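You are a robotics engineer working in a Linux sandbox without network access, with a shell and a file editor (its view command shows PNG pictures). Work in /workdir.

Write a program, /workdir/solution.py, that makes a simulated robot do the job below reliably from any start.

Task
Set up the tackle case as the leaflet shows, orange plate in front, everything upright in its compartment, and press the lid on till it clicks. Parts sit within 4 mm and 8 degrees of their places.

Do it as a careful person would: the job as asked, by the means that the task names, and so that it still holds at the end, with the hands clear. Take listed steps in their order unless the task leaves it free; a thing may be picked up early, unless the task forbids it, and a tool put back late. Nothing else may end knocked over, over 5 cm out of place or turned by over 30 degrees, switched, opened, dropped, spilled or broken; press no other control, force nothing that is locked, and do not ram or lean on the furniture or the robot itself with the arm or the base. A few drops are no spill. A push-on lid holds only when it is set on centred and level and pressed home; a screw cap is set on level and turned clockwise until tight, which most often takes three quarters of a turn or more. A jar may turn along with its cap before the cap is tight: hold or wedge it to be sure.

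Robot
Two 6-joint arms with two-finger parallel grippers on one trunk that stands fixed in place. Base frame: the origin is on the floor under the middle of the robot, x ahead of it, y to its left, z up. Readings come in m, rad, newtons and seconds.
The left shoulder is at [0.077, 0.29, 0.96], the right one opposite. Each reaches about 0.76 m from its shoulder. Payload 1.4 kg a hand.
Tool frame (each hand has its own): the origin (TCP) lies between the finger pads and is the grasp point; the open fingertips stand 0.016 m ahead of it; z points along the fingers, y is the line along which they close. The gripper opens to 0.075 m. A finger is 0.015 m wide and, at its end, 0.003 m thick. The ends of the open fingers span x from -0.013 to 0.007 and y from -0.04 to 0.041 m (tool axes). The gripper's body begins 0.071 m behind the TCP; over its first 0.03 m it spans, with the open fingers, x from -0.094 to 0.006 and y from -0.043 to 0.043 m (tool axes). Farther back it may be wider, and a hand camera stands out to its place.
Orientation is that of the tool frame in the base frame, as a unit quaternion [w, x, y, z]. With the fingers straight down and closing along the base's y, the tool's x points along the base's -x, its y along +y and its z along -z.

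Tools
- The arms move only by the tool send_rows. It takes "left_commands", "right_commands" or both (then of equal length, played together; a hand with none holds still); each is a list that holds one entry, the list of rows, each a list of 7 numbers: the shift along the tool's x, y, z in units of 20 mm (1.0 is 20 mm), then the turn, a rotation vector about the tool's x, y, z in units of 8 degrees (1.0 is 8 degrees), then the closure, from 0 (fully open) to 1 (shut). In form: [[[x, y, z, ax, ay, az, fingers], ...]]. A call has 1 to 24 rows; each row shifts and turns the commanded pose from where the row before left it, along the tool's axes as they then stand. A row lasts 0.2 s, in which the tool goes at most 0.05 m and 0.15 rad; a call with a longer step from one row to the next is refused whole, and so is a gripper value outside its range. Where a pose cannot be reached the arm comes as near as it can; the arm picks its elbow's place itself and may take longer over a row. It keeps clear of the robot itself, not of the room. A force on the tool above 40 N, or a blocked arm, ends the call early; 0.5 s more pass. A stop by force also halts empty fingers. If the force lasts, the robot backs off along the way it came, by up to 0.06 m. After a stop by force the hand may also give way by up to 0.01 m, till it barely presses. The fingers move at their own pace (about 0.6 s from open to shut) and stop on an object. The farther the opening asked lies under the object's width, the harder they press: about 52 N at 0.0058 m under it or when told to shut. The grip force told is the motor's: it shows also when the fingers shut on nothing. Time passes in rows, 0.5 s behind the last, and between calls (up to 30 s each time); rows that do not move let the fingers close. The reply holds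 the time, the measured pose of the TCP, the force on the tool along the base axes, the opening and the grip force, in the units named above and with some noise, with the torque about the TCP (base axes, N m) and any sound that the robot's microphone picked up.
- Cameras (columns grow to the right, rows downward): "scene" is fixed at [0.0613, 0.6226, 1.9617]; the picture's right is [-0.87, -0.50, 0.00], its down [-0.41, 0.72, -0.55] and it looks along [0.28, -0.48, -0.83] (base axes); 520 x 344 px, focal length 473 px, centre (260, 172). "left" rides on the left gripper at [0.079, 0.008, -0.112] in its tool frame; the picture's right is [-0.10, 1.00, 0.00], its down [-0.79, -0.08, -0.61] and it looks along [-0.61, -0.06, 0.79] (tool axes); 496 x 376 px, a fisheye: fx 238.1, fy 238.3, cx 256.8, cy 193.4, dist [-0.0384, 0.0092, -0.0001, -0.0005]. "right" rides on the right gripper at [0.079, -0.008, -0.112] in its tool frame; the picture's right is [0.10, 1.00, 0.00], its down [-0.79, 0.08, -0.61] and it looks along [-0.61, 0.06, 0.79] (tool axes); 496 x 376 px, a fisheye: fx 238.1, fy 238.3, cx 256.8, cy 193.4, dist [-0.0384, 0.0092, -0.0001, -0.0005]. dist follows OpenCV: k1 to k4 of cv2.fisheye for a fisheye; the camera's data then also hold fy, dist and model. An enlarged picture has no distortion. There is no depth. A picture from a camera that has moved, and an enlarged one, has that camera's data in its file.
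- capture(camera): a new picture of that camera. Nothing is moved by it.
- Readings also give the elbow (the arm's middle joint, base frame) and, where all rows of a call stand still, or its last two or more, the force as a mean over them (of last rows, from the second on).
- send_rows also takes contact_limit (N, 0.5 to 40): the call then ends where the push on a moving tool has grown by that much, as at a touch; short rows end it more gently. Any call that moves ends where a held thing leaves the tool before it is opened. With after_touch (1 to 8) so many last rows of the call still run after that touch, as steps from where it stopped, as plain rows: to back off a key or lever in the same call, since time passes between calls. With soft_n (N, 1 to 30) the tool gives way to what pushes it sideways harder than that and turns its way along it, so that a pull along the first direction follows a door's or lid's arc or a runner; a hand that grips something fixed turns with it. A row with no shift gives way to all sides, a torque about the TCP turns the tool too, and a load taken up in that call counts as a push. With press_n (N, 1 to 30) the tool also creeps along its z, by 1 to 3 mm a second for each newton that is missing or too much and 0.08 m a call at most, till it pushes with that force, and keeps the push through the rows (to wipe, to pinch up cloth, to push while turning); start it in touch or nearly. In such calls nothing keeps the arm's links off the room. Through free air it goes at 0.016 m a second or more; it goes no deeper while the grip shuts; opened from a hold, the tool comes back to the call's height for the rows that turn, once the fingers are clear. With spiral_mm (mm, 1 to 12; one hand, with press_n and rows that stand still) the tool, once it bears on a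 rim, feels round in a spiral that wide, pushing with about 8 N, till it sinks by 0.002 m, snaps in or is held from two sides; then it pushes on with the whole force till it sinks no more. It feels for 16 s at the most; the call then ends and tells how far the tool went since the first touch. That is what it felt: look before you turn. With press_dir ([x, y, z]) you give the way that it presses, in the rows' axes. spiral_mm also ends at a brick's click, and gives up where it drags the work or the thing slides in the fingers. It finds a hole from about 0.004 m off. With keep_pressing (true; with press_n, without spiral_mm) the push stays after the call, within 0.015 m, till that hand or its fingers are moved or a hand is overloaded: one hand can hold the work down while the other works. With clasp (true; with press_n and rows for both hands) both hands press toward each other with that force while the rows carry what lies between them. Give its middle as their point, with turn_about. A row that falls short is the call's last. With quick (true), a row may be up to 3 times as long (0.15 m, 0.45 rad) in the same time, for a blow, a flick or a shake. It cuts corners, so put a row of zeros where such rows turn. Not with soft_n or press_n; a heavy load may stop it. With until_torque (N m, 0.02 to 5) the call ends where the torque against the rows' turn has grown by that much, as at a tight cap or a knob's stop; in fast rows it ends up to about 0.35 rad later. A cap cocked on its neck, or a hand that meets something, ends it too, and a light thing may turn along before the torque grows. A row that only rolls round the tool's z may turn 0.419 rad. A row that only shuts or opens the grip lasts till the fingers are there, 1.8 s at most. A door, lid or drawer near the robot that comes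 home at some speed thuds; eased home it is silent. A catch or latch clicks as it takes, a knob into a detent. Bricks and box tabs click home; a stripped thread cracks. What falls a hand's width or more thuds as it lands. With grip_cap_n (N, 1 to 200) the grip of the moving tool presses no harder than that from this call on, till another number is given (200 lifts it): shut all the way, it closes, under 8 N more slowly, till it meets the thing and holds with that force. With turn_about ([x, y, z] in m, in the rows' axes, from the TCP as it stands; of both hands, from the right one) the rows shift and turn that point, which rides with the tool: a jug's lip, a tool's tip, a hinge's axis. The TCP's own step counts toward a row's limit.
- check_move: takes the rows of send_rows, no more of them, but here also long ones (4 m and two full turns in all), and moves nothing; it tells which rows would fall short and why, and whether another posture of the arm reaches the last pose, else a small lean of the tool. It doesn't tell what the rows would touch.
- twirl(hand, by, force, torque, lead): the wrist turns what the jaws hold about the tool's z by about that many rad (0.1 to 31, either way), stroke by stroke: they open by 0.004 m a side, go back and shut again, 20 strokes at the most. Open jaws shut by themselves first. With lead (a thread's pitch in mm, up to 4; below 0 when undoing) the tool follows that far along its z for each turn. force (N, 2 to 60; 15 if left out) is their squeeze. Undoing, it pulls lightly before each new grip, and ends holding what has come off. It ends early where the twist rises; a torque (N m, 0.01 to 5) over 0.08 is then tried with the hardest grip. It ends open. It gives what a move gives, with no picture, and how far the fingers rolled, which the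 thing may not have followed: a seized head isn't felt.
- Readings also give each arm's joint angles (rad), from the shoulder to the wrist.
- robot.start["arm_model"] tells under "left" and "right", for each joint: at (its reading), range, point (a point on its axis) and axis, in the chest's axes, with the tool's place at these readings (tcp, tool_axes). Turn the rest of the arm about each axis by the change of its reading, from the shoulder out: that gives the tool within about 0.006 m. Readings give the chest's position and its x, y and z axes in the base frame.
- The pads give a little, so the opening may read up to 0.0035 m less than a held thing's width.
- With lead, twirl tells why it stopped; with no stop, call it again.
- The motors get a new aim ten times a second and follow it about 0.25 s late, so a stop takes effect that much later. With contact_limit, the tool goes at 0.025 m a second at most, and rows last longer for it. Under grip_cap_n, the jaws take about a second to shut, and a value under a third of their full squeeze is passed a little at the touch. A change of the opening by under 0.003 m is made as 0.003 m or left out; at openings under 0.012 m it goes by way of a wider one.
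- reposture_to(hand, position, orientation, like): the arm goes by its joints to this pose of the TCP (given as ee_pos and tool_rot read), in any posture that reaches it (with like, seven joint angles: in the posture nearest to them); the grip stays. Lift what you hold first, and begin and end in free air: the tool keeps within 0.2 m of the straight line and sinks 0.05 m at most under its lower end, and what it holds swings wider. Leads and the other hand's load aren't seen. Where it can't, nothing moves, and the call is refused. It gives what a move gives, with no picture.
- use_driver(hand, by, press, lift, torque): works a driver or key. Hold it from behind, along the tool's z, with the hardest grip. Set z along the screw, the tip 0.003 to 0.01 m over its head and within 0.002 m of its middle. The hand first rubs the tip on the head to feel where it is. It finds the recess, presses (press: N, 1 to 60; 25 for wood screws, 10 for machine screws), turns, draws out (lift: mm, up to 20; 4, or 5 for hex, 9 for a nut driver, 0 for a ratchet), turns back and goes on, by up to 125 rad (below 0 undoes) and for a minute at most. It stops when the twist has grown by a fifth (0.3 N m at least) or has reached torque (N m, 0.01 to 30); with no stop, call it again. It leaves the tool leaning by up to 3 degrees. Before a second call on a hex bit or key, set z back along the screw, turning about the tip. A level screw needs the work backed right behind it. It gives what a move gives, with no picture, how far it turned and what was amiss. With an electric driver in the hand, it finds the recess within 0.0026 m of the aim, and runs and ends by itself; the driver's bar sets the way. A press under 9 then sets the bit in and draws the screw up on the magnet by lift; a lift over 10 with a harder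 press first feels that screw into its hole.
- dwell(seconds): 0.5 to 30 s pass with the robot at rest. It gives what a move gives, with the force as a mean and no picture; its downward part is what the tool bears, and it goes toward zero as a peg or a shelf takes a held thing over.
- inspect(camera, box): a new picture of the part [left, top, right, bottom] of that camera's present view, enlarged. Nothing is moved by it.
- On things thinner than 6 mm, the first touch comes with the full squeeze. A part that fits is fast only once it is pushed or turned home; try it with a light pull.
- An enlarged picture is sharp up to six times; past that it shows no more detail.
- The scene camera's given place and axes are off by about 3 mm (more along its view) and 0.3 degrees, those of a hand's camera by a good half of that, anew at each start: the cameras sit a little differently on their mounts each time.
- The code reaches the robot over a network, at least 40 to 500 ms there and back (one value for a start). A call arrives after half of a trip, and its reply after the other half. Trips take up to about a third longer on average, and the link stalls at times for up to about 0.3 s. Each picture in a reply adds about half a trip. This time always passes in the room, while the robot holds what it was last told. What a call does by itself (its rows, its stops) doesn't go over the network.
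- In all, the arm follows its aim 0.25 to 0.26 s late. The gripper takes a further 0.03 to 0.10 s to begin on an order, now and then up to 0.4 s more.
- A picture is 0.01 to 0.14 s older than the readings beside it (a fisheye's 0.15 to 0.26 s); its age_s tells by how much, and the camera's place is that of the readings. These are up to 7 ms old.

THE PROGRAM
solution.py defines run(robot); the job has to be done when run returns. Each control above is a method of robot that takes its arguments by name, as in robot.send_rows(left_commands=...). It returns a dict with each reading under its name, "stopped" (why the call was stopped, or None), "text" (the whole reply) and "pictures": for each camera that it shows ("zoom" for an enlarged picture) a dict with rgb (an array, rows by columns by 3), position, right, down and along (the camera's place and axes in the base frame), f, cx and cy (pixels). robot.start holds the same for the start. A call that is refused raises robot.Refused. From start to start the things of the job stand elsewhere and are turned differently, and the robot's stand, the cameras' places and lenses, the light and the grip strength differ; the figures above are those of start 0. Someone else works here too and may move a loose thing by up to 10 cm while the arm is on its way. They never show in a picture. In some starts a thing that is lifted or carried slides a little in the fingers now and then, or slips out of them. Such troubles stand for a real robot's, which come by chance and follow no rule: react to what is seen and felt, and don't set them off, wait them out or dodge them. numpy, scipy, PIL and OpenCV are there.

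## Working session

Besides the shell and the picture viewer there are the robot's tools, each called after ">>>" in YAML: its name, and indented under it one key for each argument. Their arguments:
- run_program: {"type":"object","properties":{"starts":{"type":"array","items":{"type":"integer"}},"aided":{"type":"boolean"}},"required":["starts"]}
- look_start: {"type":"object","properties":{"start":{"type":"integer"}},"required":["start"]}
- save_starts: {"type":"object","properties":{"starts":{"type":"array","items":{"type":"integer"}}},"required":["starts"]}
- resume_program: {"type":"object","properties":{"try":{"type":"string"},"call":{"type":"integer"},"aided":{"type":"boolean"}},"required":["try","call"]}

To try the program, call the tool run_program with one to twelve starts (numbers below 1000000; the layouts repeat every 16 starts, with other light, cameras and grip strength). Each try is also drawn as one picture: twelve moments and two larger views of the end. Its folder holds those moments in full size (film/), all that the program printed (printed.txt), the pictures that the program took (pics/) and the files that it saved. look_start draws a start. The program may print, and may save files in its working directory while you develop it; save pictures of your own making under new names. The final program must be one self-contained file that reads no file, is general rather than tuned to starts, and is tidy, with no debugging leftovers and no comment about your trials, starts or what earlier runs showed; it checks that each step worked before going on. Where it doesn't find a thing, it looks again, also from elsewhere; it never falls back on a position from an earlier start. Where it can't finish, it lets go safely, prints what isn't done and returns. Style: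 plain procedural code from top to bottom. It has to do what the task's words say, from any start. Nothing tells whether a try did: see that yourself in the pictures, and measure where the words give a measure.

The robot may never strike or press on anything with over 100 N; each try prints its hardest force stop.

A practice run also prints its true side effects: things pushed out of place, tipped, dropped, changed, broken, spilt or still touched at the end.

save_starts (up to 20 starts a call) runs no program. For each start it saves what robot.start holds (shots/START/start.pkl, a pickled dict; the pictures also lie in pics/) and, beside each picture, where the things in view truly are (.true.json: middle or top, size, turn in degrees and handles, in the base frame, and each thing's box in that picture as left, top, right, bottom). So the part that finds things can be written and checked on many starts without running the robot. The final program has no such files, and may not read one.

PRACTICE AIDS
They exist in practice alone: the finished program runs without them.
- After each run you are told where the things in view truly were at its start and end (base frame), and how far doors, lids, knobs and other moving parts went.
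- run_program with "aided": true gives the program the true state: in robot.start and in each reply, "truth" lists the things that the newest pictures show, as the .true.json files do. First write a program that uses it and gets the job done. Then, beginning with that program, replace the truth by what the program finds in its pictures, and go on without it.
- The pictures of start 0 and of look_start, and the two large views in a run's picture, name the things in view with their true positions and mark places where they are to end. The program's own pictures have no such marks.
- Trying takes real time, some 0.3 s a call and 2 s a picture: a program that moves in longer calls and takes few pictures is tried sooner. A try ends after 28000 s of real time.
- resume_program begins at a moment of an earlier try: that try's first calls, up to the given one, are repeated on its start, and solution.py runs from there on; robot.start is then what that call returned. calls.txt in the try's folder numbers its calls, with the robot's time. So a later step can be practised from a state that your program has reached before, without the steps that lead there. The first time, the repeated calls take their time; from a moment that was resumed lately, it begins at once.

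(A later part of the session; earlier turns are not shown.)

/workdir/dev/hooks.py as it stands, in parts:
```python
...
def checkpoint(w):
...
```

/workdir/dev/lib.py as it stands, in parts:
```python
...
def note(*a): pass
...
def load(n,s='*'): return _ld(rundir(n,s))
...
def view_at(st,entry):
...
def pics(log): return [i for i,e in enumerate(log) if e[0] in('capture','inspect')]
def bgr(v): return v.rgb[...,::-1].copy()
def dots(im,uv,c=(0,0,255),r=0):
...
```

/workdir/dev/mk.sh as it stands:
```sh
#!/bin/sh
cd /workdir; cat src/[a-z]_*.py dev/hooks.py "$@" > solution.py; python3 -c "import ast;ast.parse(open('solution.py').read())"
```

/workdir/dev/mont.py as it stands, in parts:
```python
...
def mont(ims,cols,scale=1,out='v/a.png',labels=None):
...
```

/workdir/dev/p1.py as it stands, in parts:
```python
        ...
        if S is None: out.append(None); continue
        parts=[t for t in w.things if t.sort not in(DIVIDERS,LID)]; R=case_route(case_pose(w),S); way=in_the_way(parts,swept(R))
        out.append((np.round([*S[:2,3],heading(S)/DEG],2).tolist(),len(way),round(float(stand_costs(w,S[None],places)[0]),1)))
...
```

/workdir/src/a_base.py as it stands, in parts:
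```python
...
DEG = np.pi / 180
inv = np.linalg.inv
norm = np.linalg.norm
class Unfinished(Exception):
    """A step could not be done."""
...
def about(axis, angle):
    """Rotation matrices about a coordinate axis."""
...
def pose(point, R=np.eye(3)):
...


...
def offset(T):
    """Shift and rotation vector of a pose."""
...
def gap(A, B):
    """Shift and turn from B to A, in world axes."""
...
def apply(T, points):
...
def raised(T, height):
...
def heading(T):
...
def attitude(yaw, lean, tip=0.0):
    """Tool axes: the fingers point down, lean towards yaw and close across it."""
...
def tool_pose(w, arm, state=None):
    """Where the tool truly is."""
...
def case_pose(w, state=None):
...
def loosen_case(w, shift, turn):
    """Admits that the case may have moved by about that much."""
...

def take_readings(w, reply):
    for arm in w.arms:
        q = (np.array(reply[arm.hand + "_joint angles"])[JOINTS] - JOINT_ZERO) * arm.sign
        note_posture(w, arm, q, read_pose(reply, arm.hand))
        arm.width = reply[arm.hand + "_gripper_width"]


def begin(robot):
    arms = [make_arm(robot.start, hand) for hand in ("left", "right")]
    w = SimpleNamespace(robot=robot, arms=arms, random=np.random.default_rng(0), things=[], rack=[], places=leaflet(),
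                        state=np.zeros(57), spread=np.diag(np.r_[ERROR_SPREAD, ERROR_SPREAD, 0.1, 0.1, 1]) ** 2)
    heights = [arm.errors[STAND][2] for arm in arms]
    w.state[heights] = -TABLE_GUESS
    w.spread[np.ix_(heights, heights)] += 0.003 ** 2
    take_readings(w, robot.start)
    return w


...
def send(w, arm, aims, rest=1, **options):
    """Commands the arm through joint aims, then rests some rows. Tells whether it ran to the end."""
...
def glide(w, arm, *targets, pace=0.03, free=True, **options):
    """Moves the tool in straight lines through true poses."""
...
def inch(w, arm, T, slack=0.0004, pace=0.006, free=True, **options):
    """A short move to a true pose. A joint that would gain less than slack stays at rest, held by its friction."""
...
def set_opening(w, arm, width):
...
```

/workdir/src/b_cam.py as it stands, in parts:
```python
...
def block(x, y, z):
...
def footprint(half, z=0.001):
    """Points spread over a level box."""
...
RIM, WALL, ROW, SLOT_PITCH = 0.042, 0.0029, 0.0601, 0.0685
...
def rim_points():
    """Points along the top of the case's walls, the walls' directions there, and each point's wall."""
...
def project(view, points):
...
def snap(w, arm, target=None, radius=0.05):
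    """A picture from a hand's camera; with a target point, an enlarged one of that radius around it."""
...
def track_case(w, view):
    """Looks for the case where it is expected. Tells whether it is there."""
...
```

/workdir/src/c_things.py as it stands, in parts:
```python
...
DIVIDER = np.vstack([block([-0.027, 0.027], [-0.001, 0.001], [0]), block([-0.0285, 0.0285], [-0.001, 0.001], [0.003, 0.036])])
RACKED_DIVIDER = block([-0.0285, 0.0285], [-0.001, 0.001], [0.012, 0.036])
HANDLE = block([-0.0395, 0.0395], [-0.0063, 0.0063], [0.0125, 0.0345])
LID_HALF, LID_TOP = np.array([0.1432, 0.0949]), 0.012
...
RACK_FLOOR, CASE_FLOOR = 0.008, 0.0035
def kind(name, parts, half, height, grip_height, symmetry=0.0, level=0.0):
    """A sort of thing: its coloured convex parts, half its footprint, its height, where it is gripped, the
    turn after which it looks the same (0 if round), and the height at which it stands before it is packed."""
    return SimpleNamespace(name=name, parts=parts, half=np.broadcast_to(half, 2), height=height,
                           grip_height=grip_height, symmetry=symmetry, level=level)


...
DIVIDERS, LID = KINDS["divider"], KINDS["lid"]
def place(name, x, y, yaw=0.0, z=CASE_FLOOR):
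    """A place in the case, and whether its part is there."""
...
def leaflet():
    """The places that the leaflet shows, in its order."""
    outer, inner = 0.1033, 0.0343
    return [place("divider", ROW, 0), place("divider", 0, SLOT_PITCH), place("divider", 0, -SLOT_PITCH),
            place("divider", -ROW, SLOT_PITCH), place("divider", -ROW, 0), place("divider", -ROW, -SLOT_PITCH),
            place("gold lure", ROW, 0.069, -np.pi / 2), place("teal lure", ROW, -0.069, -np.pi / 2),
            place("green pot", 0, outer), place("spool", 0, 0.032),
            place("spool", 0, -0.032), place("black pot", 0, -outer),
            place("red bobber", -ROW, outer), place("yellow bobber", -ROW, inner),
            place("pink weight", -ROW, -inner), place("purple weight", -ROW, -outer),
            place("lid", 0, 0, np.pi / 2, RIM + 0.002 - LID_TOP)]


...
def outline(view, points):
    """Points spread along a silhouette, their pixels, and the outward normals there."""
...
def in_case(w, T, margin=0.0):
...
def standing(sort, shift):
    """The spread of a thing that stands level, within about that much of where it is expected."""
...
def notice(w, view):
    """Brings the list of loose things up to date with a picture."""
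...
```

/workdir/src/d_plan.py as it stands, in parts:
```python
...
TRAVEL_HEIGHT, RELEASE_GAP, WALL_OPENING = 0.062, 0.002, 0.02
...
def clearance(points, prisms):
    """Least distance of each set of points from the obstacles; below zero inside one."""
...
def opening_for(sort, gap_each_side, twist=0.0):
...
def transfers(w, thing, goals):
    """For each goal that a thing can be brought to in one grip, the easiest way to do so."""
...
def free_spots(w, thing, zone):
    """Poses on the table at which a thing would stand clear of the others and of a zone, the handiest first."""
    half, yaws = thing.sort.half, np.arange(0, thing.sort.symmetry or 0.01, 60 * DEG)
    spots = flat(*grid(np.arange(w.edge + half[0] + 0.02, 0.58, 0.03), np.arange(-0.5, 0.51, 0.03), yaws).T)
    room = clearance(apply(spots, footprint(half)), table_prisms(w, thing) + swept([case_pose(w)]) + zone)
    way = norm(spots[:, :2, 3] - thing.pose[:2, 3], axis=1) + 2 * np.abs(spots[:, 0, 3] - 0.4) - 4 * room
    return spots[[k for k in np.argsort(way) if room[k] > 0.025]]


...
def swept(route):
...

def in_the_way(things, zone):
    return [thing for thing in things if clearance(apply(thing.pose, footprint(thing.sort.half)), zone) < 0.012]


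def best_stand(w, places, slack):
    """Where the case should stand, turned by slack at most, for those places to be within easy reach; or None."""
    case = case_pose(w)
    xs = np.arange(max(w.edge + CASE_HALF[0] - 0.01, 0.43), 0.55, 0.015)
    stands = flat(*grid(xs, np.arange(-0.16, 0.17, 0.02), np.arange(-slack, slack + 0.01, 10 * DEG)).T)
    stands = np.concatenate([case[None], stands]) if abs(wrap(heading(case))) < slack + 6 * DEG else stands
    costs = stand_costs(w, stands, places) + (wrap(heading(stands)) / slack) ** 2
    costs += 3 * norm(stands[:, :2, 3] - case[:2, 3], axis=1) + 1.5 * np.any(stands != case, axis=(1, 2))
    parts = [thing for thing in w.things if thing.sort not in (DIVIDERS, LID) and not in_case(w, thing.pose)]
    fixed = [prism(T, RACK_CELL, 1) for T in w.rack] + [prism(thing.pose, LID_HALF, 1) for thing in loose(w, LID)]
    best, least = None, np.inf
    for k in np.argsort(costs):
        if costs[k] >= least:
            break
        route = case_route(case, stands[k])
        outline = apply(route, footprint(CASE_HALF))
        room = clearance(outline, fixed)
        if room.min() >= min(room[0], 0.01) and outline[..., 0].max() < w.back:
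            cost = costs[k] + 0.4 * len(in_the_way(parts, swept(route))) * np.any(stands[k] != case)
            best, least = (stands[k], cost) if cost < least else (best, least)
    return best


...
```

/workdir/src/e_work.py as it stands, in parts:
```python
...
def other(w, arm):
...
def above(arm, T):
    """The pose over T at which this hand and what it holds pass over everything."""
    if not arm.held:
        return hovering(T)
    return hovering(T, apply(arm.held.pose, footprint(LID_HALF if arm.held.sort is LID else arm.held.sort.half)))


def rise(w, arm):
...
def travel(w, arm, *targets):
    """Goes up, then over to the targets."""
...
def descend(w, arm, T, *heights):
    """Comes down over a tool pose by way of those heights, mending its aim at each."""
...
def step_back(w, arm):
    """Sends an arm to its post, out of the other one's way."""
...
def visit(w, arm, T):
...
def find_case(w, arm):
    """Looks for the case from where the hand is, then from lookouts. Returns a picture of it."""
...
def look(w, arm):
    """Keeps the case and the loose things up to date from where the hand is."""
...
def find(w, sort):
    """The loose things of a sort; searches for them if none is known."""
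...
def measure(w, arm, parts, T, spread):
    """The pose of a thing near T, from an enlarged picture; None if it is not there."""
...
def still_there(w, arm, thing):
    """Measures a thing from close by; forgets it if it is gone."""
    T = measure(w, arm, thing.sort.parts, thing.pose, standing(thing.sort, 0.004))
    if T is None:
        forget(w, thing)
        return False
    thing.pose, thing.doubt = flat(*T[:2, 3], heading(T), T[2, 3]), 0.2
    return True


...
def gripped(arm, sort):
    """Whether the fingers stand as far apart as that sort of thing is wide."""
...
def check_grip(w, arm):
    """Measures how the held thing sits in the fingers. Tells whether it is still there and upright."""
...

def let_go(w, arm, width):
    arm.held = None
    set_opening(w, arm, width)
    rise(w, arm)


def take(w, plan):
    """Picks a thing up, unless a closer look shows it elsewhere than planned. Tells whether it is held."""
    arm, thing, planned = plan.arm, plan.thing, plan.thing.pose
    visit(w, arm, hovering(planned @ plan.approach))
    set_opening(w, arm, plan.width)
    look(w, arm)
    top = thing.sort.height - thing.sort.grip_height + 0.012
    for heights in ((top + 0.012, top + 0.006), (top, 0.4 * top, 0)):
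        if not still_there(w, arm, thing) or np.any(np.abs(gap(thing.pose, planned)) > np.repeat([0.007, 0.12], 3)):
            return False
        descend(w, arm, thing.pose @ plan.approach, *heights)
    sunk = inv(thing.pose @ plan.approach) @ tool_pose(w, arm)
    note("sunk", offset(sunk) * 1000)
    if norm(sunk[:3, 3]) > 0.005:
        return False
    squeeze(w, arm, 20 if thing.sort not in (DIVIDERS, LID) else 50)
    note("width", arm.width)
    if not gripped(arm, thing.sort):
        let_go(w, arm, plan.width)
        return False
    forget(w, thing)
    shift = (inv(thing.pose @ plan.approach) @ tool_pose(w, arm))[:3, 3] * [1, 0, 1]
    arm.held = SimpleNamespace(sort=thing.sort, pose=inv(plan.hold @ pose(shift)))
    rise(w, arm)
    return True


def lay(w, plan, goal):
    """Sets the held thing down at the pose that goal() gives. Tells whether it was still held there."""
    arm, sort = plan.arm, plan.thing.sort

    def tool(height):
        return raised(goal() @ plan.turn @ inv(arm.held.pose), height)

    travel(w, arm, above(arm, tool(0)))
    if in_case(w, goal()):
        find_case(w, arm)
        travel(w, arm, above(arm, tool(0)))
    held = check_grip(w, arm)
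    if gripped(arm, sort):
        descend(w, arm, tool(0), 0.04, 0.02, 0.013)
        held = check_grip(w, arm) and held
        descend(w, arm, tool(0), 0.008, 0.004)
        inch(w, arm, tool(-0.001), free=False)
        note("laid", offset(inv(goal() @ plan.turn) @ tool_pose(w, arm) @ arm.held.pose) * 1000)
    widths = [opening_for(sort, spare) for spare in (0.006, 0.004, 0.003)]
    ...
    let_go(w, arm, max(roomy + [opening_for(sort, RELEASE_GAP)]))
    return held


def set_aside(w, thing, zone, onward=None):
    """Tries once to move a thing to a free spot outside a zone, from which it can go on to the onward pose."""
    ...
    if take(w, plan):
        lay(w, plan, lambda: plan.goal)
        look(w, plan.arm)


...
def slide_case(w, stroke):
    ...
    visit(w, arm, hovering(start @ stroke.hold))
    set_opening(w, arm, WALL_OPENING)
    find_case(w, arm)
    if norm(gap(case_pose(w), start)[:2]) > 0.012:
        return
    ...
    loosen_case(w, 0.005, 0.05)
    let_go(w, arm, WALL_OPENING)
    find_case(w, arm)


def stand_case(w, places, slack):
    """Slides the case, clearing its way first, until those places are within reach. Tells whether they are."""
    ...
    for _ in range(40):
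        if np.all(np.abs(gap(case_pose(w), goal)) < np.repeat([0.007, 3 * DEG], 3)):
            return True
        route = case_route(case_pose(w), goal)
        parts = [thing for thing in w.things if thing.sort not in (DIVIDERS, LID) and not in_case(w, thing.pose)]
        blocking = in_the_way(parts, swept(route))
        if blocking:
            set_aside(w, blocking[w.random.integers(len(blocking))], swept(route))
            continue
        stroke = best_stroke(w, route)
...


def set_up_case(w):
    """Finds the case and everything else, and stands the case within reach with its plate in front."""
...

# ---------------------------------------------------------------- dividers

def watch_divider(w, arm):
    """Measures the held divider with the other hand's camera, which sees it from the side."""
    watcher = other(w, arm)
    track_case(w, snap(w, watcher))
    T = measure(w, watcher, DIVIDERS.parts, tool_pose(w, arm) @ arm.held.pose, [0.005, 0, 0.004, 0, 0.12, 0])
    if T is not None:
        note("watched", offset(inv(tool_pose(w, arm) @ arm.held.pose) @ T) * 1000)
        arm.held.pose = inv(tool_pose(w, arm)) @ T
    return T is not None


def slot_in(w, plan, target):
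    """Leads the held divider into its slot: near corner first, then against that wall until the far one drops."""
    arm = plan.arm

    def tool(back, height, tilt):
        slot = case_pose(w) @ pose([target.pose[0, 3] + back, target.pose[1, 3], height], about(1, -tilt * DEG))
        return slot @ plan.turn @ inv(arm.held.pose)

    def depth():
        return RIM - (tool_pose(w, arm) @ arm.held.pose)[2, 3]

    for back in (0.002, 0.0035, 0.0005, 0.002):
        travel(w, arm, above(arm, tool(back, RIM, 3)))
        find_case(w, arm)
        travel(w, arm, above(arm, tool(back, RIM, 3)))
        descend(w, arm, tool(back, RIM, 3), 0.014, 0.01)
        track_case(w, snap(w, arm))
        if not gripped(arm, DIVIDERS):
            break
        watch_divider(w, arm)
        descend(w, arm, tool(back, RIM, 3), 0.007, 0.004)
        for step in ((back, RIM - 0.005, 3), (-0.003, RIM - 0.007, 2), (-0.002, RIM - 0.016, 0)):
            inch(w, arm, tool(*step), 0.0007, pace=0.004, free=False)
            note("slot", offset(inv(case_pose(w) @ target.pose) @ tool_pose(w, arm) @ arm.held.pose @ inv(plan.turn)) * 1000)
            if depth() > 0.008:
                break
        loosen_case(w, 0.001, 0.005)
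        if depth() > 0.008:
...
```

```bash
cd /workdir; python3 - <<'E'
import re
def sub(f,a,b,c=1):
    s=open(f).read(); assert a in s,(f,a); open(f,'w').write(s.replace(a,b,c))
sub('src/a_base.py','''        take_readings(w, reply)
        if reply["stopped"]:''','''        take_readings(w, reply)
        w.heard += reply.get("heard") or ""
        if reply["stopped"]:''')
sub('src/a_base.py','''rack=[], places=leaflet(),
                        state''','''rack=[], places=leaflet(),
                        heard="", state''')
sub('src/c_things.py','''    return SimpleNamespace(name=name, parts=parts, half=np.broadcast_to(half, 2), height=height,
                           grip_height=grip_height, symmetry=symmetry, level=level)''','''    half = np.broadcast_to(half, 2)
    return SimpleNamespace(name=name, parts=parts, half=half, extent=LID_HALF if name == "lid" else half,
                           height=height, grip_height=grip_height, symmetry=symmetry, level=level)''')
sub('src/c_things.py','''RIM + 0.002 - LID_TOP)]''','''0.034)]''')
sub('src/c_things.py','''RACKED_DIVIDER = ''','''SLOTTED_DIVIDER = block([-0.0245, 0.0245], [-0.001, 0.001], [0, 0.036])
RACKED_DIVIDER = ''')
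sub('src/d_plan.py','''    half, yaws = thing.sort.half, np''','''    half, yaws = thing.sort.extent, np''')
s=open('src/e_work.py').read()
s=s.replace('footprint(LID_HALF if arm.held.sort is LID else arm.held.sort.half)','footprint(arm.held.sort.extent)')
s=s.replace('heading(T), T[2, 3]), 0.2','heading(T), T[2, 3]), 0.0')
s=s.replace('''pose=inv(plan.hold @ pose(shift)))
    rise(w, arm)''','''pose=inv(plan.hold @ pose(shift)), home=thing.pose)
    rise(w, arm)
    if thing.sort is LID:
        out = tool_pose(w, arm)[:2, 3] - arm.base[:2]
        arm.post = pose([*(out * min(0.45 / norm(out) - 1, 0)), 0.02]) @ above(arm, thing.pose @ plan.hold)
        travel(w, arm, arm.post)''')
s=s.replace('''def let_go(w, arm, width):
    arm.held = None''','''def let_go(w, arm, width):
    arm.held = arm.post = None''')
s=s.replace('''def lay(w, plan, goal):
    """Sets the held thing down at the pose that goal() gives. Tells whether it was still held there."""
    arm, sort = plan.arm, plan.thing.sort

    def tool(height):
        return raised(goal() @ plan.turn @ inv(arm.held.pose), height)
''','''def lay(w, arm, goal):
    """Sets the held thing down at the pose that goal() gives. Tells whether it was still held there."""
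    sort = arm.held.sort

    def tool(height):
        return raised(goal() @ inv(arm.held.pose), height)
''')
s=s.replace('offset(inv(goal() @ plan.turn) @ tool_pose','offset(inv(goal()) @ tool_pose')
s=s.replace('lay(w, plan, lambda: plan.goal)','lay(w, plan.arm, lambda: plan.goal @ plan.turn)')
s=s.replace('''    set_opening(w, arm, WALL_OPENING)
    find_case(w, arm)
    if norm(gap(case_pose(w), start)[:2]) > 0.012:''','''    set_opening(w, arm, WALL_OPENING)
    notice(w, find_case(w, arm))
    if norm(gap(case_pose(w), start)[:2]) > 0.012 or blocking(w, stroke.route):''')
s=s.replace('''    let_go(w, arm, WALL_OPENING)
    find_case(w, arm)''','''    let_go(w, arm, WALL_OPENING)
    notice(w, find_case(w, arm))''')
s=s.replace('''        parts = [thing for thing in w.things if thing.sort not in (DIVIDERS, LID) and not in_case(w, thing.pose)]
        blocking = in_the_way(parts, swept(route))
        if blocking:
            set_aside(w, blocking[w.random.integers(len(blocking))], swept(route))
            continue''','''        things = blocking(w, route)
        if things:
            set_aside(w, things[w.random.integers(len(things))], swept(route))
            continue''')
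s=s.replace('np.repeat([0.007, 3 * DEG], 3)):\n            return True','np.repeat([0.012, 4 * DEG], 3)):\n            return True')
s=s[:s.index('# ---------------------------------------------------------------- dividers')]
s+='''# ---------------------------------------------------------------- dividers

def side_view(w, arm):
    """A tool pose at an end of the case, from which the camera sees the dividers' faces."""
    return case_pose(w) @ pose([0, 0.21 * arm.side, 0.19], attitude(-arm.side * np.pi / 2, 40 * DEG))


def watch_divider(w, arm):
    """Measures the held divider with the other hand's camera, which sees it from the side."""
    watcher = other(w, arm)
    track_case(w, snap(w, watcher))
    T = measure(w, watcher, DIVIDERS.parts, tool_pose(w, arm) @ arm.held.pose, [0.005, 0, 0.004, 0, 0.12, 0])
    if T is not None:
        note("watched", offset(inv(tool_pose(w, arm) @ arm.held.pose) @ T) * 1000)
        arm.held.pose = inv(tool_pose(w, arm)) @ T
    return T is not None


def slot_in(w, plan, target):
    """Leads the held divider into its slot: near corner first, then against that wall until the far one drops."""
    arm, watcher = plan.arm, other(w, plan.arm)

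    def tool(back, height, tilt):
        slot = pose(target.pose[:3, 3] * [1, 1, 0] + [back, aside, height], about(1, -tilt * DEG))
        return case_pose(w) @ slot @ plan.turn @ inv(arm.held.pose)

    def depth():
        return RIM - (tool_pose(w, arm) @ arm.held.pose)[2, 3]

    for back, aside in 0.001 * np.array([(2, 0), (3, 0), (1, 1), (2, -1), (3.5, 1), (0.5, -1), (2, 2), (2, -2)]):
        watcher.post = side_view(w, watcher)
        visit(w, arm, above(arm, tool(back, RIM, 3)))
        find_case(w, arm)
        if not gripped(arm, DIVIDERS):
            break
        travel(w, arm, above(arm, tool(back, RIM, 3)))
        descend(w, arm, tool(back, RIM, 3), 0.014, 0.01)
        track_case(w, snap(w, arm))
        watch_divider(w, arm)
        descend(w, arm, tool(back, RIM, 3), 0.007, 0.004)
        for step in ((back, RIM - 0.005, 3), (-0.003, RIM - 0.007, 2), (-0.002, RIM - 0.016, 0)):
            inch(w, arm, tool(*step), 0.0007, pace=0.004, free=False)
            note("slot", offset(inv(case_pose(w) @ target.pose) @ tool_pose(w, arm) @ arm.held.pose @ inv(plan.turn)) * 1000)
            if depth() > 0.008:
                break
        loosen_case(w, 0.001, 0.005)
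        if depth() > 0.008:
            glide(w, arm, tool(0, CASE_FLOOR - 0.01, 0), pace=0.008, free=False)
            glide(w, arm, tool(0, CASE_FLOOR, 0), pace=0.008, free=False)
            note("depth", depth())
            if depth() > 0.03:
                break
    else:
        raise Unfinished("a divider does not go into its slot")
    let_go(w, arm, opening_for(DIVIDERS, 0.007))


# ---------------------------------------------------------------- the lid

def press_on(w, plan, target):
    """Sets the held lid on the rim and presses until it clicks. Tells whether it did."""
    arm = plan.arm

    def tool(height):
        return raised(case_pose(w) @ target.pose @ plan.turn @ inv(arm.held.pose), height)

    w.heard = ""
    for _ in range(6):
        visit(w, arm, above(arm, tool(0)))
        if not gripped(arm, LID):
            break
        if not track_case(w, snap(w, arm)):
            step_back(w, arm)
            find_case(w, other(w, arm))
            visit(w, arm, above(arm, tool(0)))
        check_grip(w, arm)
        descend(w, arm, tool(0), 0.028, 0.021)
        note("track", track_case(w, snap(w, arm)))
        descend(w, arm, tool(0), 0.016, 0.012)
        for height in (0.005, -0.002, -0.012):
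            inch(w, arm, tool(height), 0.0007, free=False)
        note("lid", offset(inv(case_pose(w) @ target.pose @ plan.turn) @ tool_pose(w, arm) @ arm.held.pose) * 1000)
        loosen_case(w, 0.001, 0.005)
        for force in (16, 26):
            if "snap" not in w.heard and gap(tool_pose(w, arm), tool(0))[2] < 0.005:
                send(w, arm, [arm.aim], rest=10, press_n=force, press_dir=(-tool_pose(w, arm)[2, :3]).tolist())
                arm.aim, arm.in_step = arm.q, False
        if "snap" in w.heard:
            break
    else:
        raise Unfinished("the lid does not click home")
    let_go(w, arm, opening_for(LID, 0.01))
    return "snap" in w.heard


# ---------------------------------------------------------------- packing

def overlook(w, target):
    """An arm and a tool pose from which the camera looks steeply into a place."""
    point = (case_pose(w) @ target.pose)[:2, 3]
    arm = min(w.arms, key=lambda arm: norm(point - arm.base[:2]))
    out = point - arm.base[:2]
    return arm, pose([*point, 0.12], attitude(np.arctan2(out[1], out[0]), np.interp(norm(out), [0.45, 0.6], [8, 32]) * DEG))


def in_place(w, arm, target):
    """Looks whether a place holds its part: from where the hand is, and if need be from above."""
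    for again in (False, True):
        if again:
            arm, T = overlook(w, target)
            visit(w, arm, T)
        find_case(w, arm)
        T = case_pose(w) @ target.pose
        if target.sort is DIVIDERS:
            T = measure(w, arm, [("orange", SLOTTED_DIVIDER)], T, [0, 0, 0.003, 0, 0.03, 0])
        else:
            T = measure(w, arm, target.sort.parts, T, standing(target.sort, 0.003))
        if T is not None:
            miss = offset(inv(case_pose(w) @ target.pose) @ T)
            note("in place", target.sort.name, miss * 1000)
            if norm(miss[:2]) < 0.0028 and abs(miss[2]) < 0.003 and abs(miss[5]) < 5 * DEG:
                return True
    return False


def pack(w, target):
    """Brings a part to its place, by way of a nearer spot if one grip will not do."""
    for _ in range(14):
        goal = case_pose(w) @ target.pose
        things = find(w, target.sort)
        things = [thing for thing in things if in_case(w, thing.pose)] or things
        plans = [plan for thing in things for plan in transfers(w, thing, [goal]) if plan.cost < 16]
        if not plans:
            set_aside(w, things[0], [], goal)
            continue
        plan = min(plans, key=lambda plan: plan.cost)
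        note("pack", target.sort.name, plan.arm.hand, plan.thing.pose[:2, 3], round(plan.cost, 1))
        if not take(w, plan):
            continue
        if target.sort is LID:
            target.filled = press_on(w, plan, target)
        elif target.sort is DIVIDERS:
            slot_in(w, plan, target)
            target.filled = in_place(w, other(w, plan.arm), target)
        else:
            lay(w, plan.arm, lambda: case_pose(w) @ target.pose @ plan.turn)
            target.filled = in_place(w, plan.arm, target)
        if target.filled:
            checkpoint(w)
            return
        look(w, plan.arm)
    raise Unfinished(f"the {target.sort.name} could not be put in its place")


def do_job(w):
    set_up_case(w)
    checkpoint(w)
    fill_case(w)


def fill_case(w):
    for places in (w.places[:6], w.places[6:]):
        waiting = [target for target in places if not target.filled]
        for arm in w.arms:
            arm.post = None
        if len(waiting) == 11 and not stand_case(w, waiting, 10 * DEG):
            raise Unfinished("there is no room for the case within reach")
        for target in waiting:
            pack(w, target)


def run(robot):
    w = begin(robot)
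    try:
        do_job(w)
    except Unfinished as reason:
        print("Not done:", reason)
    for arm in w.arms:
        if arm.held:
            lay(w, arm, lambda: arm.held.home)
        arm.post = None
        step_back(w, arm)
'''
open('src/e_work.py','w').write(s)
sub('src/d_plan.py','''def in_the_way(things, zone):
    return [thing for thing in things if clearance(apply(thing.pose, footprint(thing.sort.half)), zone) < 0.012]
''','''def blocking(w, route):
    """The small parts that stand in the way of the case."""
    parts = [thing for thing in w.things if thing.sort not in (DIVIDERS, LID) and not in_case(w, thing.pose)]
    return [thing for thing in parts if clearance(apply(thing.pose, footprint(thing.sort.half)), swept(route)) < 0.012]
''')
sub('src/d_plan.py','''    parts = [thing for thing in w.things if thing.sort not in (DIVIDERS, LID) and not in_case(w, thing.pose)]
    fixed =''','''    fixed =''')
sub('src/d_plan.py','len(in_the_way(parts, swept(route)))','len(blocking(w, route))')
E
sed -i 's/way=in_the_way(parts,swept(R))/way=blocking(w,R)/' dev/p1.py
dev/mk.sh
```

```text
(no output)
```

>>> run_program:
  starts: [0,2,3]
  aided: true

```text
start 0: the program ran to its end; ended at 925 s after 516 calls; force stops 0; side effects: none; picture: runs/029_start0/film.png
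truly, at the start (base frame, m): tackle case middle [0.569, -0.122, 0.761], turned -84.0 degrees; divider middle [0.369, -0.329, 0.766], turned -89.0 degrees; divider middle [0.37, -0.365, 0.766], turned -89.0 degrees; divider middle [0.37, -0.401, 0.766], turned -89.0 degrees; divider middle [0.371, -0.437, 0.766], turned -89.0 degrees; divider middle [0.371, -0.473, 0.766], turned -89.0 degrees; divider middle [0.372, -0.509, 0.766], turned -89.0 degrees; gold jigging lure middle [0.381, 0.325, 0.748], turned 135.0 degrees; teal jigging lure middle [0.329, -0.002, 0.748], turned -88.0 degrees; green bait pot middle [0.472, 0.097, 0.752], turned 74.0 degrees; blue line spool middle [0.506, 0.224, 0.749], turned 178.0 degrees; blue line spool middle [0.414, -0.159, 0.749], turned -84.0 degrees; black bait pot middle [0.435, 0.166, 0.752], turned -60.0 degrees; red bobber middle [0.326, -0.161, 0.757], turned -110.0 degrees; yellow bobber middle [0.612, 0.193, 0.757], turned 51.0 degrees; pink depth weight middle [0.636, 0.101, 0.755], turned 165.0 degrees
truly, at the end (base frame, m): tackle case middle [0.492, -0.156, 0.761], turned -89.0 degrees; divider middle [0.434, -0.226, 0.762], turned -89.0 degrees; divider middle [0.432, -0.158, 0.762], turned -89.0 degrees; divider middle [0.492, -0.088, 0.762], turned -89.0 degrees; divider middle [0.494, -0.225, 0.762], turned -89.0 degrees; divider middle [0.555, -0.155, 0.762], turned -89.0 degrees; divider middle [0.43, -0.089, 0.762], turned -89.0 degrees; gold jigging lure middle [0.411, 0.28, 0.748], turned -121.0 degrees; teal jigging lure middle [0.329, -0.002, 0.748], turned -88.0 degrees; green bait pot middle [0.472, 0.097, 0.752], turned 74.0 degrees; blue line spool middle [0.506, 0.224, 0.749], turned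 178.0 degrees; blue line spool middle [0.398, 0.071, 0.749], turned -58.0 degrees; black bait pot middle [0.435, 0.166, 0.752], turned -60.0 degrees; red bobber middle [0.326, -0.161, 0.757], turned -110.0 degrees; yellow bobber middle [0.612, 0.193, 0.757], turned 51.0 degrees; pink depth weight middle [0.636, 0.101, 0.755], turned 165.0 degrees
Not done: the gold lure could not be put in its place

start 2: the program ran to its end; ended at 895 s after 587 calls; force stops 0; side effects: none; picture: runs/029_start2/film.png
truly, at the start (base frame, m): tackle case middle [0.616, 0.066, 0.761], turned 79.0 degrees; divider middle [0.382, -0.216, 0.766], turned -90.0 degrees; divider middle [0.381, -0.252, 0.766], turned -90.0 degrees; divider middle [0.381, -0.288, 0.766], turned -90.0 degrees; divider middle [0.381, -0.324, 0.766], turned -90.0 degrees; divider middle [0.38, -0.36, 0.766], turned -90.0 degrees; divider middle [0.38, -0.396, 0.766], turned -90.0 degrees; gold jigging lure middle [0.385, 0.223, 0.748], turned 55.0 degrees; teal jigging lure middle [0.596, 0.436, 0.748], turned 96.0 degrees; green bait pot middle [0.508, 0.334, 0.752], turned 43.0 degrees; blue line spool middle [0.595, 0.35, 0.749], turned -36.0 degrees; blue line spool middle [0.443, -0.081, 0.749], turned -113.0 degrees; black bait pot middle [0.42, 0.314, 0.752], turned 3.0 degrees; red bobber middle [0.397, 0.059, 0.757], turned -71.0 degrees; yellow bobber middle [0.454, 0.216, 0.757], turned 148.0 degrees; pink depth weight middle [0.773, 0.246, 0.755], turned -65.0 degrees
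truly, at the end (base frame, m): tackle case middle [0.462, -0.004, 0.761], turned -88.0 degrees; divider middle [0.461, 0.064, 0.762], turned -88.0 degrees; divider middle [0.524, -0.003, 0.762], turned -88.0 degrees; divider middle [0.403, -0.006, 0.762], turned -88.0 degrees; divider middle [0.405, -0.075, 0.762], turned -88.0 degrees; divider middle [0.401, 0.062, 0.762], turned -88.0 degrees; divider middle [0.466, -0.073, 0.762], turned -88.0 degrees; gold jigging lure middle [0.524, 0.066, 0.752], turned -91.0 degrees; teal jigging lure middle [0.528, -0.069, 0.752], turned -90.0 degrees; green bait pot middle [0.508, 0.334, 0.752], turned 43.0 degrees; blue line spool middle [0.595, 0.35, 0.749], turned -36.0 degrees; blue line spool middle [0.391, -0.503, 0.749], turned -173.0 degrees; black bait pot middle [0.42, 0.314, 0.752], turned 3.0 degrees; red bobber middle [0.357, 0.278, 0.757], turned 19.0 degrees; yellow bobber middle [0.454, 0.216, 0.757], turned 148.0 degrees; pink depth weight middle [0.773, 0.246, 0.755], turned -65.0 degrees
Not done: the teal lure could not be put in its place

start 3: the program ran to its end; ended at 493 s after 342 calls; force stops 1, the hardest at 40 N; side effects: none; picture: runs/029_start3/film.png
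truly, at the start (base frame, m): tackle case middle [0.569, -0.124, 0.761], turned -87.0 degrees; divider middle [0.337, -0.305, 0.766], turned -76.0 degrees; divider middle [0.346, -0.34, 0.766], turned -76.0 degrees; divider middle [0.355, -0.375, 0.766], turned -76.0 degrees; divider middle [0.364, -0.41, 0.766], turned -76.0 degrees; divider middle [0.372, -0.445, 0.766], turned -76.0 degrees; divider middle [0.381, -0.48, 0.766], turned -76.0 degrees; gold jigging lure middle [0.404, -0.073, 0.748], turned 125.0 degrees; teal jigging lure middle [0.347, 0.108, 0.748], turned 177.0 degrees; green bait pot middle [0.424, 0.009, 0.752], turned -102.0 degrees; blue line spool middle [0.551, 0.256, 0.749], turned 94.0 degrees; blue line spool middle [0.412, -0.172, 0.749], turned -170.0 degrees; black bait pot middle [0.311, 0.184, 0.752], turned -89.0 degrees; red bobber middle [0.617, 0.09, 0.757], turned -150.0 degrees; yellow bobber middle [0.515, 0.127, 0.757], turned -99.0 degrees; pink depth weight middle [0.709, 0.181, 0.755], turned 81.0 degrees
truly, at the end (base frame, m): tackle case middle [0.461, -0.119, 0.761], turned -90.0 degrees; divider middle [0.338, -0.302, 0.766], turned -77.0 degrees; divider middle [0.346, -0.336, 0.766], turned -77.0 degrees; divider middle [0.354, -0.371, 0.766], turned -77.0 degrees; divider middle [0.357, -0.408, 0.766], turned -77.0 degrees; divider middle [0.371, -0.441, 0.766], turned -77.0 degrees; divider middle [0.524, -0.119, 0.762], turned -90.0 degrees; gold jigging lure middle [0.415, 0.161, 0.748], turned 120.0 degrees; teal jigging lure middle [0.347, 0.108, 0.748], turned 177.0 degrees; green bait pot middle [0.453, 0.072, 0.752], turned -102.0 degrees; blue line spool middle [0.551, 0.256, 0.749], turned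 94.0 degrees; blue line spool middle [0.308, -0.169, 0.749], turned 111.0 degrees; black bait pot middle [0.311, 0.184, 0.752], turned -89.0 degrees; red bobber middle [0.617, 0.09, 0.757], turned -150.0 degrees; yellow bobber middle [0.515, 0.127, 0.757], turned -99.0 degrees; pink depth weight middle [0.709, 0.181, 0.755], turned 81.0 degrees
Not done: a divider does not go into its slot
```

```bash
cd /workdir; awk '$1>=117' runs/029_start0/notes.txt | cut -c1-130 | head -150
```

```text
126 measure 0.85 0.74 1
126 watched [ 6.4 -0.   1.2  0.   6.4 -0. ]
129 slot [  2.5   0.2  35.4  -1.6 -50.6   1.4]
130 slot [  0.6   0.5  32.5   1.8 -48.    3. ]
131 slot [  0.7  -0.1  23.7 -12.  -14.2   2.4]
133 depth 0.03669
137 measure 0.47 1 0.69
137 in place divider [ 0.   0.   0.1 -0.  36.7 -0. ]
137 CK 137
137 pack divider right [ 0.36  -0.403] 0.1
141 measure 0.7 1 0.94
144 measure 0.73 1 0.9
147 sunk [ 0.5  0.1  0.4 -3.5  0.8  0.3]
148 width 0.0016
157 measure 0.58 0.8 1
157 watched [-0.5 -0.   0.5 -0.   2.9  0. ]
160 slot [  2.7   0.7  35.5  -0.9 -48.4   1.8]
161 slot [  2.8   1.4  35.8   3.4 -50.7   2.7]
162 slot [  4.8   2.6  35.1   4.2 -30.6   2.2]
171 measure 0.64 0.8 1
171 watched [ 0.3 -0.   0.4 -0.  -1.6  0. ]
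174 slot [  4.    0.8  35.7  -0.4 -50.7  -1.5]
175 slot [  4.6   1.2  36.2   4.  -58.4  -1.4]
176 slot [  4.3   1.3  35.7   3.  -25.9  -1.5]
185 measure 0.39 0.8 1
188 slot [  0.8   0.2  33.4  -3.7 -48.2   1.2]
189 slot [  0.    0.5  32.   -0.3 -48.1   2.5]
190 slot [-0.3 -0.4 21.5 -3.2 -7.8 -0.4]
192 depth 0.03774
196 measure 0.48 1 0.71
196 in place divider [-0.   0.   0.2 -0.   4.   0. ]
196 CK 196
196 pack divider right [ 0.357 -0.436] 0.1
200 measure 0.69 1 0.97
203 measure 0.77 1 0.96
206 sunk [-0.6 -0.6 -0.2  2.4 -1.6 -0.6]
207 width 0.0016
216 measure 0.7 0.79 1
216 watched [-1.2 -0.   0.7 -0.   2.1  0. ]
219 slot [  1.9   0.2  34.6   1.4 -48.1   0.5]
220 slot [  0.3   0.3  32.5   2.8 -46.3   1.1]
221 slot [-0.1  0.2 22.4 -3.2 -9.7  1.3]
223 depth 0.03701
227 measure 0.62 1 0.95
227 in place divider [-0.  -0.   0.3 -0.  13.1 -0. ]
227 CK 227
227 pack divider right [ 0.362 -0.508] 0.1
231 measure 0.88 1 0.98
234 measure 0.81 1 0.85
237 sunk [ 0.3  0.1  0.2 -4.2  4.4 -2.7]
238 width 0.0013
247 measure 0.47 0.78 1
247 watched [-1.6 -0.   0.6  0.  -2.   0. ]
250 slot [  3.    0.5  35.9  -0.7 -58.2   1.5]
251 slot [  2.3   1.5  35.6   3.7 -54.8   3.3]
252 slot [  3.5   1.7  35.5   7.1 -31.6   0.1]
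261 measure 0.53 0.78 1
261 watched [-0.2 -0.   0.1  0.  -1.5  0. ]
264 slot [  4.    0.8  36.    3.3 -61.3  -2.6]
265 slot [  3.4   1.6  35.8   7.5 -58.3  -0.9]
266 slot [  4.4   1.6  35.3   5.9 -35.1  -2.9]
275 measure 0.48 0.78 1
275 watched [ 0.022 -0.    -0.1    0.     0.979  0.   ]
278 slot [  0.9   0.3  34.9  -5.9 -46.7   3.3]
279 slot [ -1.2  -0.4  31.3  -6.5 -40.6   4.3]
280 slot [-1.7  0.1 21.  -4.9 -1.7  1.9]
282 depth 0.03851
286 measure 0.54 0.93 0.96
286 in place divider [  0.    0.   -0.2  -0.  -28.   -0. ]
286 CK 286
286 pack divider right [ 0.358 -0.365] 0.2
290 measure 0.92 1 0.94
293 measure 0.68 1 0.86
296 sunk [ 0.6 -0.  -0.3 -2.3 -0.  -2.9]
297 width 0.0016
306 measure 0.7 0.8 1
306 watched [-1.1 -0.  -0.3 -0.  -0.3  0. ]
309 slot [ -0.1  -0.2  32.8  -4.  -46.5   1.7]
310 slot [ -1.   -0.   31.4  -0.9 -48.2   2.5]
311 slot [-1.5 -0.3 22.2  1.  -5.6  0.7]
313 depth 0.03795
317 measure 0.6 0.93 0.95
317 in place divider [  0.    0.    0.1  -0.  -23.2  -0. ]
317 CK 317
317 pack divider right [ 0.359 -0.329] 0.3
321 measure 0.81 1 0.93
324 measure 0.67 1 0.79
327 sunk [ 0.9  0.1  0.3 -3.1 -1.2  3.6]
328 width 0.0016
337 measure 0.68 0.79 1
337 watched [-0.  -0.   0.1 -0.   1.3  0. ]
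340 slot [  4.2   0.8  36.1   0.9 -56.4   1.2]
341 slot [  4.2   0.9  36.1   2.8 -64.2   1.4]
342 slot [  4.    0.5  35.3  -4.7 -32.1   1.1]
351 measure 0.67 0.79 1
351 watched [ 0.16  -0.     0.239 -0.    -0.075  0.   ]
354 slot [  0.7  -0.4  31.7  -1.  -46.7  -2.7]
355 slot [  0.3   0.4  31.5   2.8 -44.7  -1.5]
356 slot [ -0.9  -0.1  22.3  -4.6 -10.5  -1.6]
358 depth 0.03786
362 measure 0.65 0.92 1
362 in place divider [ -0.    0.   -0.1  -0.  -14.8  -0. ]
362 CK 362
362 stand [ 0.486 -0.156  0.017] [ 0.486 -0.156] 0.01717
362 aside gold lure left [0.375 0.322] [0.405 0.28 ] 13 0.3586
367 measure 0.97 0.82 0.94
370 measure 0.94 0.8 0.92
373 sunk [ 1.4 -0.6  0.5  8.4  4.2 -3.3]
374 width 0.0202
378 measure 0.86 0.53 0.9
378 grip [ 0.  -0.5  0.4  4.9  0.6  6.9]
382 measure 0.84 0.53 0.91
382 grip [ 0.1 -0.   0.1  2.9  0.1  2.5]
385 laid [-0.8 -0.1 -0.8 -4.9 -0.  -0.6]
388 pack gold lure right [0.407 0.28 ] 8.4
394 measure 0.96 0.67 0.52
396 pack gold lure right [0.406 0.282] 4.5
400 measure 0.96 0.74 0.6
403 measure 0.7 0.54 0.4
406 pack gold lure right [0.406 0.282] 4.5
410 measure 0.96 0.74 0.62
413 measure 0.7 0.53 0.4
416 pack gold lure right [0.406 0.282] 4.4
420 measure 0.96 0.74 0.62
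423 measure 0.71 0.53 0.4
426 pack gold lure right [0.407 0.282] 4.5
430 measure 0.95 0.74 0.62
433 measure 0.71 0.56 0.41
436 pack gold lure right [0.406 0.282] 4.4
440 measure 0.97 0.74 0.6
443 measure 0.64 0.52 0.4
446 pack gold lure right [0.406 0.282] 4.4
450 measure 0.97 0.74 0.68
453 measure 0.67 0.53 0.4
456 pack gold lure right [0.406 0.282] 4.4
460 measure 0.95 0.74 0.68
463 measure 0.76 0.55 0.41
466 pack gold lure right [0.406 0.282] 4.4
470 measure 0.96 0.74 0.61
473 measure 0.72 0.55 0.41
476 pack gold lure right [0.406 0.281] 4.4
480 measure 0.95 0.75 0.68
483 measure 0.72 0.54 0.41
486 pack gold lure right [0.406 0.282] 4.4
490 measure 0.96 0.74 0.61
493 measure 0.74 0.54 0.41
496 pack gold lure right [0.406 0.281] 4.4
500 measure 0.96 0.74 0.61
503 measure 0.73 0.55 0.4
506 pack gold lure right [0.406 0.281] 4.4
```

```bash
cd /workdir; awk '$1>=150' runs/029_start3/notes.txt | grep -v "measure" | cut -c1-110 | head -70; echo; awk '$1>=150' runs/029_start2/notes.txt | grep -E "slot|depth" | awk '{if($1-p>3)print; p=$1}' | cut -c1-100;  awk '$1>=385' runs/029_start2/notes.txt | cut -c1-110 | head -70
```

```text
154 case [ 0.459 -0.12  -0.002]
154 stroke right [-0.03   0.033] 11 11
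165 case [ 0.454 -0.121  0.006]
165 CK 165
165 pack divider right [ 0.373 -0.481] 0.1
175 sunk [ 0.4  0.4 -0.4  0.1  2.9 -0.1]
176 width 0.0014
187 watched [ 0.1 -0.   0.  -0.  -1.1 -0. ]
190 slot [  2.2   0.4  34.6   0.5 -46.    1.8]
191 slot [  0.9   0.4  31.    2.1 -48.1   2.9]
192 slot [  0.7   0.1  22.6 -11.4 -18.    2.8]
194 depth 0.03808
203 in place divider [-0.  -0.  -5.4  0.   2.9  0. ]
204 pack divider right [ 0.356 -0.412] 0.1
215 sunk [ 0.3 -0.2 -0.3 -1.9  0.7 -1.5]
216 width 0.0014
225 watched [-0.2 -0.   0.8 -0.  -4.9 -0. ]
228 slot [  4.7   1.2  37.8   3.4 -62.1  -1.7]
229 slot [  4.1   2.6  37.7  12.9 -65.9   1. ]
230 slot [  4.4   2.3  36.6  -2.1 -33.8   0.6]
239 watched [-0.085 -0.     0.271 -0.     0.129 -0.   ]
242 slot [  2.9   0.4  37.3  -0.3 -48.5   0.2]
243 slot [  2.6   1.1  37.2   5.2 -52.7   1.4]
244 slot [  2.6   0.8  35.9  -6.1 -28.9   1.1]
253 watched [-0.344 -0.    -0.422 -0.     0.357 -0.   ]
256 slot [  2.8   2.   36.5   1.1 -54.2   1.8]
257 slot [  3.    1.8  36.3   3.4 -61.9   1.2]
258 slot [  4.3   2.8  35.8   4.  -34.1   1.5]
267 watched [ 0.251 -0.     0.254 -0.    -0.886 -0.   ]
270 slot [  4.4   0.1  37.2   3.9 -56.4  -0.1]
271 slot [  3.7   1.2  37.5   5.2 -62.5   2.6]
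272 slot [  4.3   1.4  36.3   7.8 -28.5   1.7]
281 watched [-0.2 -0.  -0.  -0.   1.3 -0. ]
284 slot [  3.9   0.9  36.6  -2.1 -49.8  -1.5]
285 slot [  3.5   2.3  37.1   5.7 -51.    1. ]
286 slot [  4.2   1.7  36.1  -5.8 -32.9   1.1]
295 watched [ 0.3 -0.   0.1 -0.  -2.2 -0. ]
298 slot [  0.6  -0.7  37.3  -0.3 -45.4  -0.1]
299 slot [ -0.   -1.   37.1  -0.5 -44.9  -0.1]
300 slot [  0.8  -0.7  35.5   0.6 -15.1  -0.8]
309 watched [-0.081 -0.    -0.019 -0.     0.486 -0.   ]
312 slot [  1.7   1.9  37.7  -0.4 -52.8  -5.3]
313 slot [  1.6   2.5  37.3   2.5 -52.9  -4.6]
314 slot [  1.6   2.3  36.3   1.6 -18.9  -5.6]
323 watched [ 0.1 -0.   0.  -0.  -1.3 -0. ]
326 slot [  1.9  -1.8  37.5   0.4 -52.4   0.3]
327 slot [  1.6  -1.5  37.2   3.2 -54.3   1. ]
328 slot [  1.7  -1.   35.7   4.7 -22.4   1.1]
338 laid [ 2.3 -1.3 12.  -3.1 -9.3 -2.3]

183 slot [  2.   -0.5  35.1   2.9 -51.7   4.7]
215 slot [  0.7  -1.1  30.7   1.4 -53.2  -2.5]
247 slot [  1.8   0.1  35.3  -5.  -51.6  -2.1]
278 slot [  2.2   0.7  36.5   0.3 -53.2   0.8]
292 slot [  4.    0.8  36.5   1.6 -52.6   0.3]
306 slot [  2.1   1.7  36.4   3.  -59.    0.5]
320 slot [  1.   -1.7  35.2  -3.2 -52.   -2.8]
351 slot [  0.7  -0.7  34.9  -8.4 -47.1   1.5]
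382 slot [  1.7   0.2  35.4  -8.7 -47.9   1.2]
386 depth 0.03671
390 measure 0.66 0.91 1
390 in place divider [ -0.    0.    0.2  -0.  -10.3   0. ]
390 CK 390
390 stand [ 0.459 -0.003  0.015] [ 0.459 -0.003] 0.01501
390 pack gold lure left [0.379 0.225] 0.5
396 measure 0.94 0.85 0.96
399 measure 0.94 0.83 0.95
402 sunk [ 0.2  0.1  0.6 -5.2  1.8  0.5]
403 width 0.0208
409 measure 0.83 0.6 0.92
409 grip [  1.1   0.1  -0.4  -1.2   0.6 -15.4]
413 measure 0.8 0.6 0.92
413 grip [-0.5 -0.   0.7 -2.4  1.1 -2.1]
416 laid [ 1.   1.7  1.2  8.8 -5.4 -0.8]
420 measure 0.81 0.84 0.96
420 in place gold lure [  0.7   1.5  -2.2  -0.    0.  -44.1]
420 CK 420
420 pack teal lure left [0.589 0.438] 4.3
425 measure 0.95 0.81 0.93
428 measure 0.92 0.79 0.91
431 sunk [-1.9 -0.7 -1.7  2.5 -1.7 -6.6]
432 width 0.0212
438 measure 0.9 0.52 0.44
442 measure 0.14 0.61 0.36
445 laid [ 1.3  1.9 -0.4  4.6 -5.7 -1.4]
449 measure 0.6 0.81 0.93
449 in place teal lure [  3.1   1.7  -2.7  -0.    0.  -27.2]
454 measure 0.88 0.87 0.91
454 in place teal lure [ -2.9   3.2  -1.8  -0.   -0.  -39.1]
457 pack teal lure right [ 0.525 -0.066] 3.3
461 measure 0.68 0.82 0.96
464 measure 0.58 0.79 0.5
467 pack teal lure right [ 0.526 -0.066] 3.7
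471 measure 0.73 0.82 0.96
474 measure 0.62 0.8 0.5
477 pack teal lure right [ 0.527 -0.065] 3.5
481 measure 0.71 0.82 0.96
484 measure 0.58 0.79 0.53
487 pack teal lure right [ 0.527 -0.065] 3.5
491 measure 0.72 0.82 0.94
494 measure 0.6 0.8 0.49
497 pack teal lure right [ 0.527 -0.065] 3.4
501 measure 0.65 0.8 0.87
504 measure 0.6 0.79 0.44
507 pack teal lure right [ 0.527 -0.065] 3.4
511 measure 0.69 0.82 0.95
514 measure 0.55 0.8 0.47
517 pack teal lure right [ 0.527 -0.065] 3.5
521 measure 0.69 0.81 0.85
524 measure 0.59 0.79 0.47
527 pack teal lure right [ 0.527 -0.065] 3.6
531 measure 0.7 0.82 0.96
534 measure 0.61 0.8 0.46
537 pack teal lure right [ 0.527 -0.065] 3.5
541 measure 0.7 0.82 0.94
544 measure 0.6 0.8 0.47
547 pack teal lure right [ 0.527 -0.065] 3.6
551 measure 0.74 0.82 0.95
554 measure 0.61 0.8 0.5
557 pack teal lure right [ 0.527 -0.065] 3.6
561 measure 0.64 0.81 0.91
564 measure 0.55 0.79 0.48
567 pack teal lure right [ 0.527 -0.065] 3.5
571 measure 0.69 0.82 0.97
574 measure 0.56 0.8 0.47
577 pack teal lure right [ 0.527 -0.065] 3.5
581 measure 0.68 0.81 0.86
584 measure 0.57 0.79 0.53
```

```bash
cd /workdir; awk '$1>=194 && $1<=204' runs/029_start3/notes.txt; cat > dev/sh2.py <<'E'
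from lib import *
# sh2.py run scale cols start:idx[r] ...
n,scale,cols=sys.argv[1],float(sys.argv[2]),int(sys.argv[3]); ims=[]; L=[]; C={}
for arg in sys.argv[4:]:
    s,a=arg.split(':')
    if s not in C: C[s]=load(n,s)
    st,log=C[s]; P=pics(log)
    i=max(p for p in P if p<int(a.rstrip('r'))); w,v=view_at(st,log[i]); im=bgr(v)
    if not a.endswith('r'):
        items=[(t.sort,t.pose) for t in w.things]+[(x.held.sort,tool_pose(w,x)@x.held.pose) for x in w.arms if x.held]
        for sort,T in items:
            for _,shape in sort.parts:
                if apply(inv(v.pose),apply(T,shape))[:,2].min()>.02: dots(im,outline(v,apply(T,shape))[1],(0,255,0))
        dots(im,project(v,apply(case_pose(w),rim_points()[0])),(0,0,255))
    ims.append(im); L.append(f'{s}:{i+1}')
mont(ims,cols,scale,labels=L)
E
python3 dev/sh2.py 29 0.7 4 3:198 3:203 0:137 0:185 0:400 0:403 2:438 2:442 2:449 2:454 2:461 2:464
```

```text
194 depth 0.03808
198 measure 0.4 1 0.94
203 measure 0.54 0.8 0.68
203 in place divider [-0.  -0.  -5.4  0.   2.9  0. ]
204 pack divider right [ 0.356 -0.412] 0.1
```

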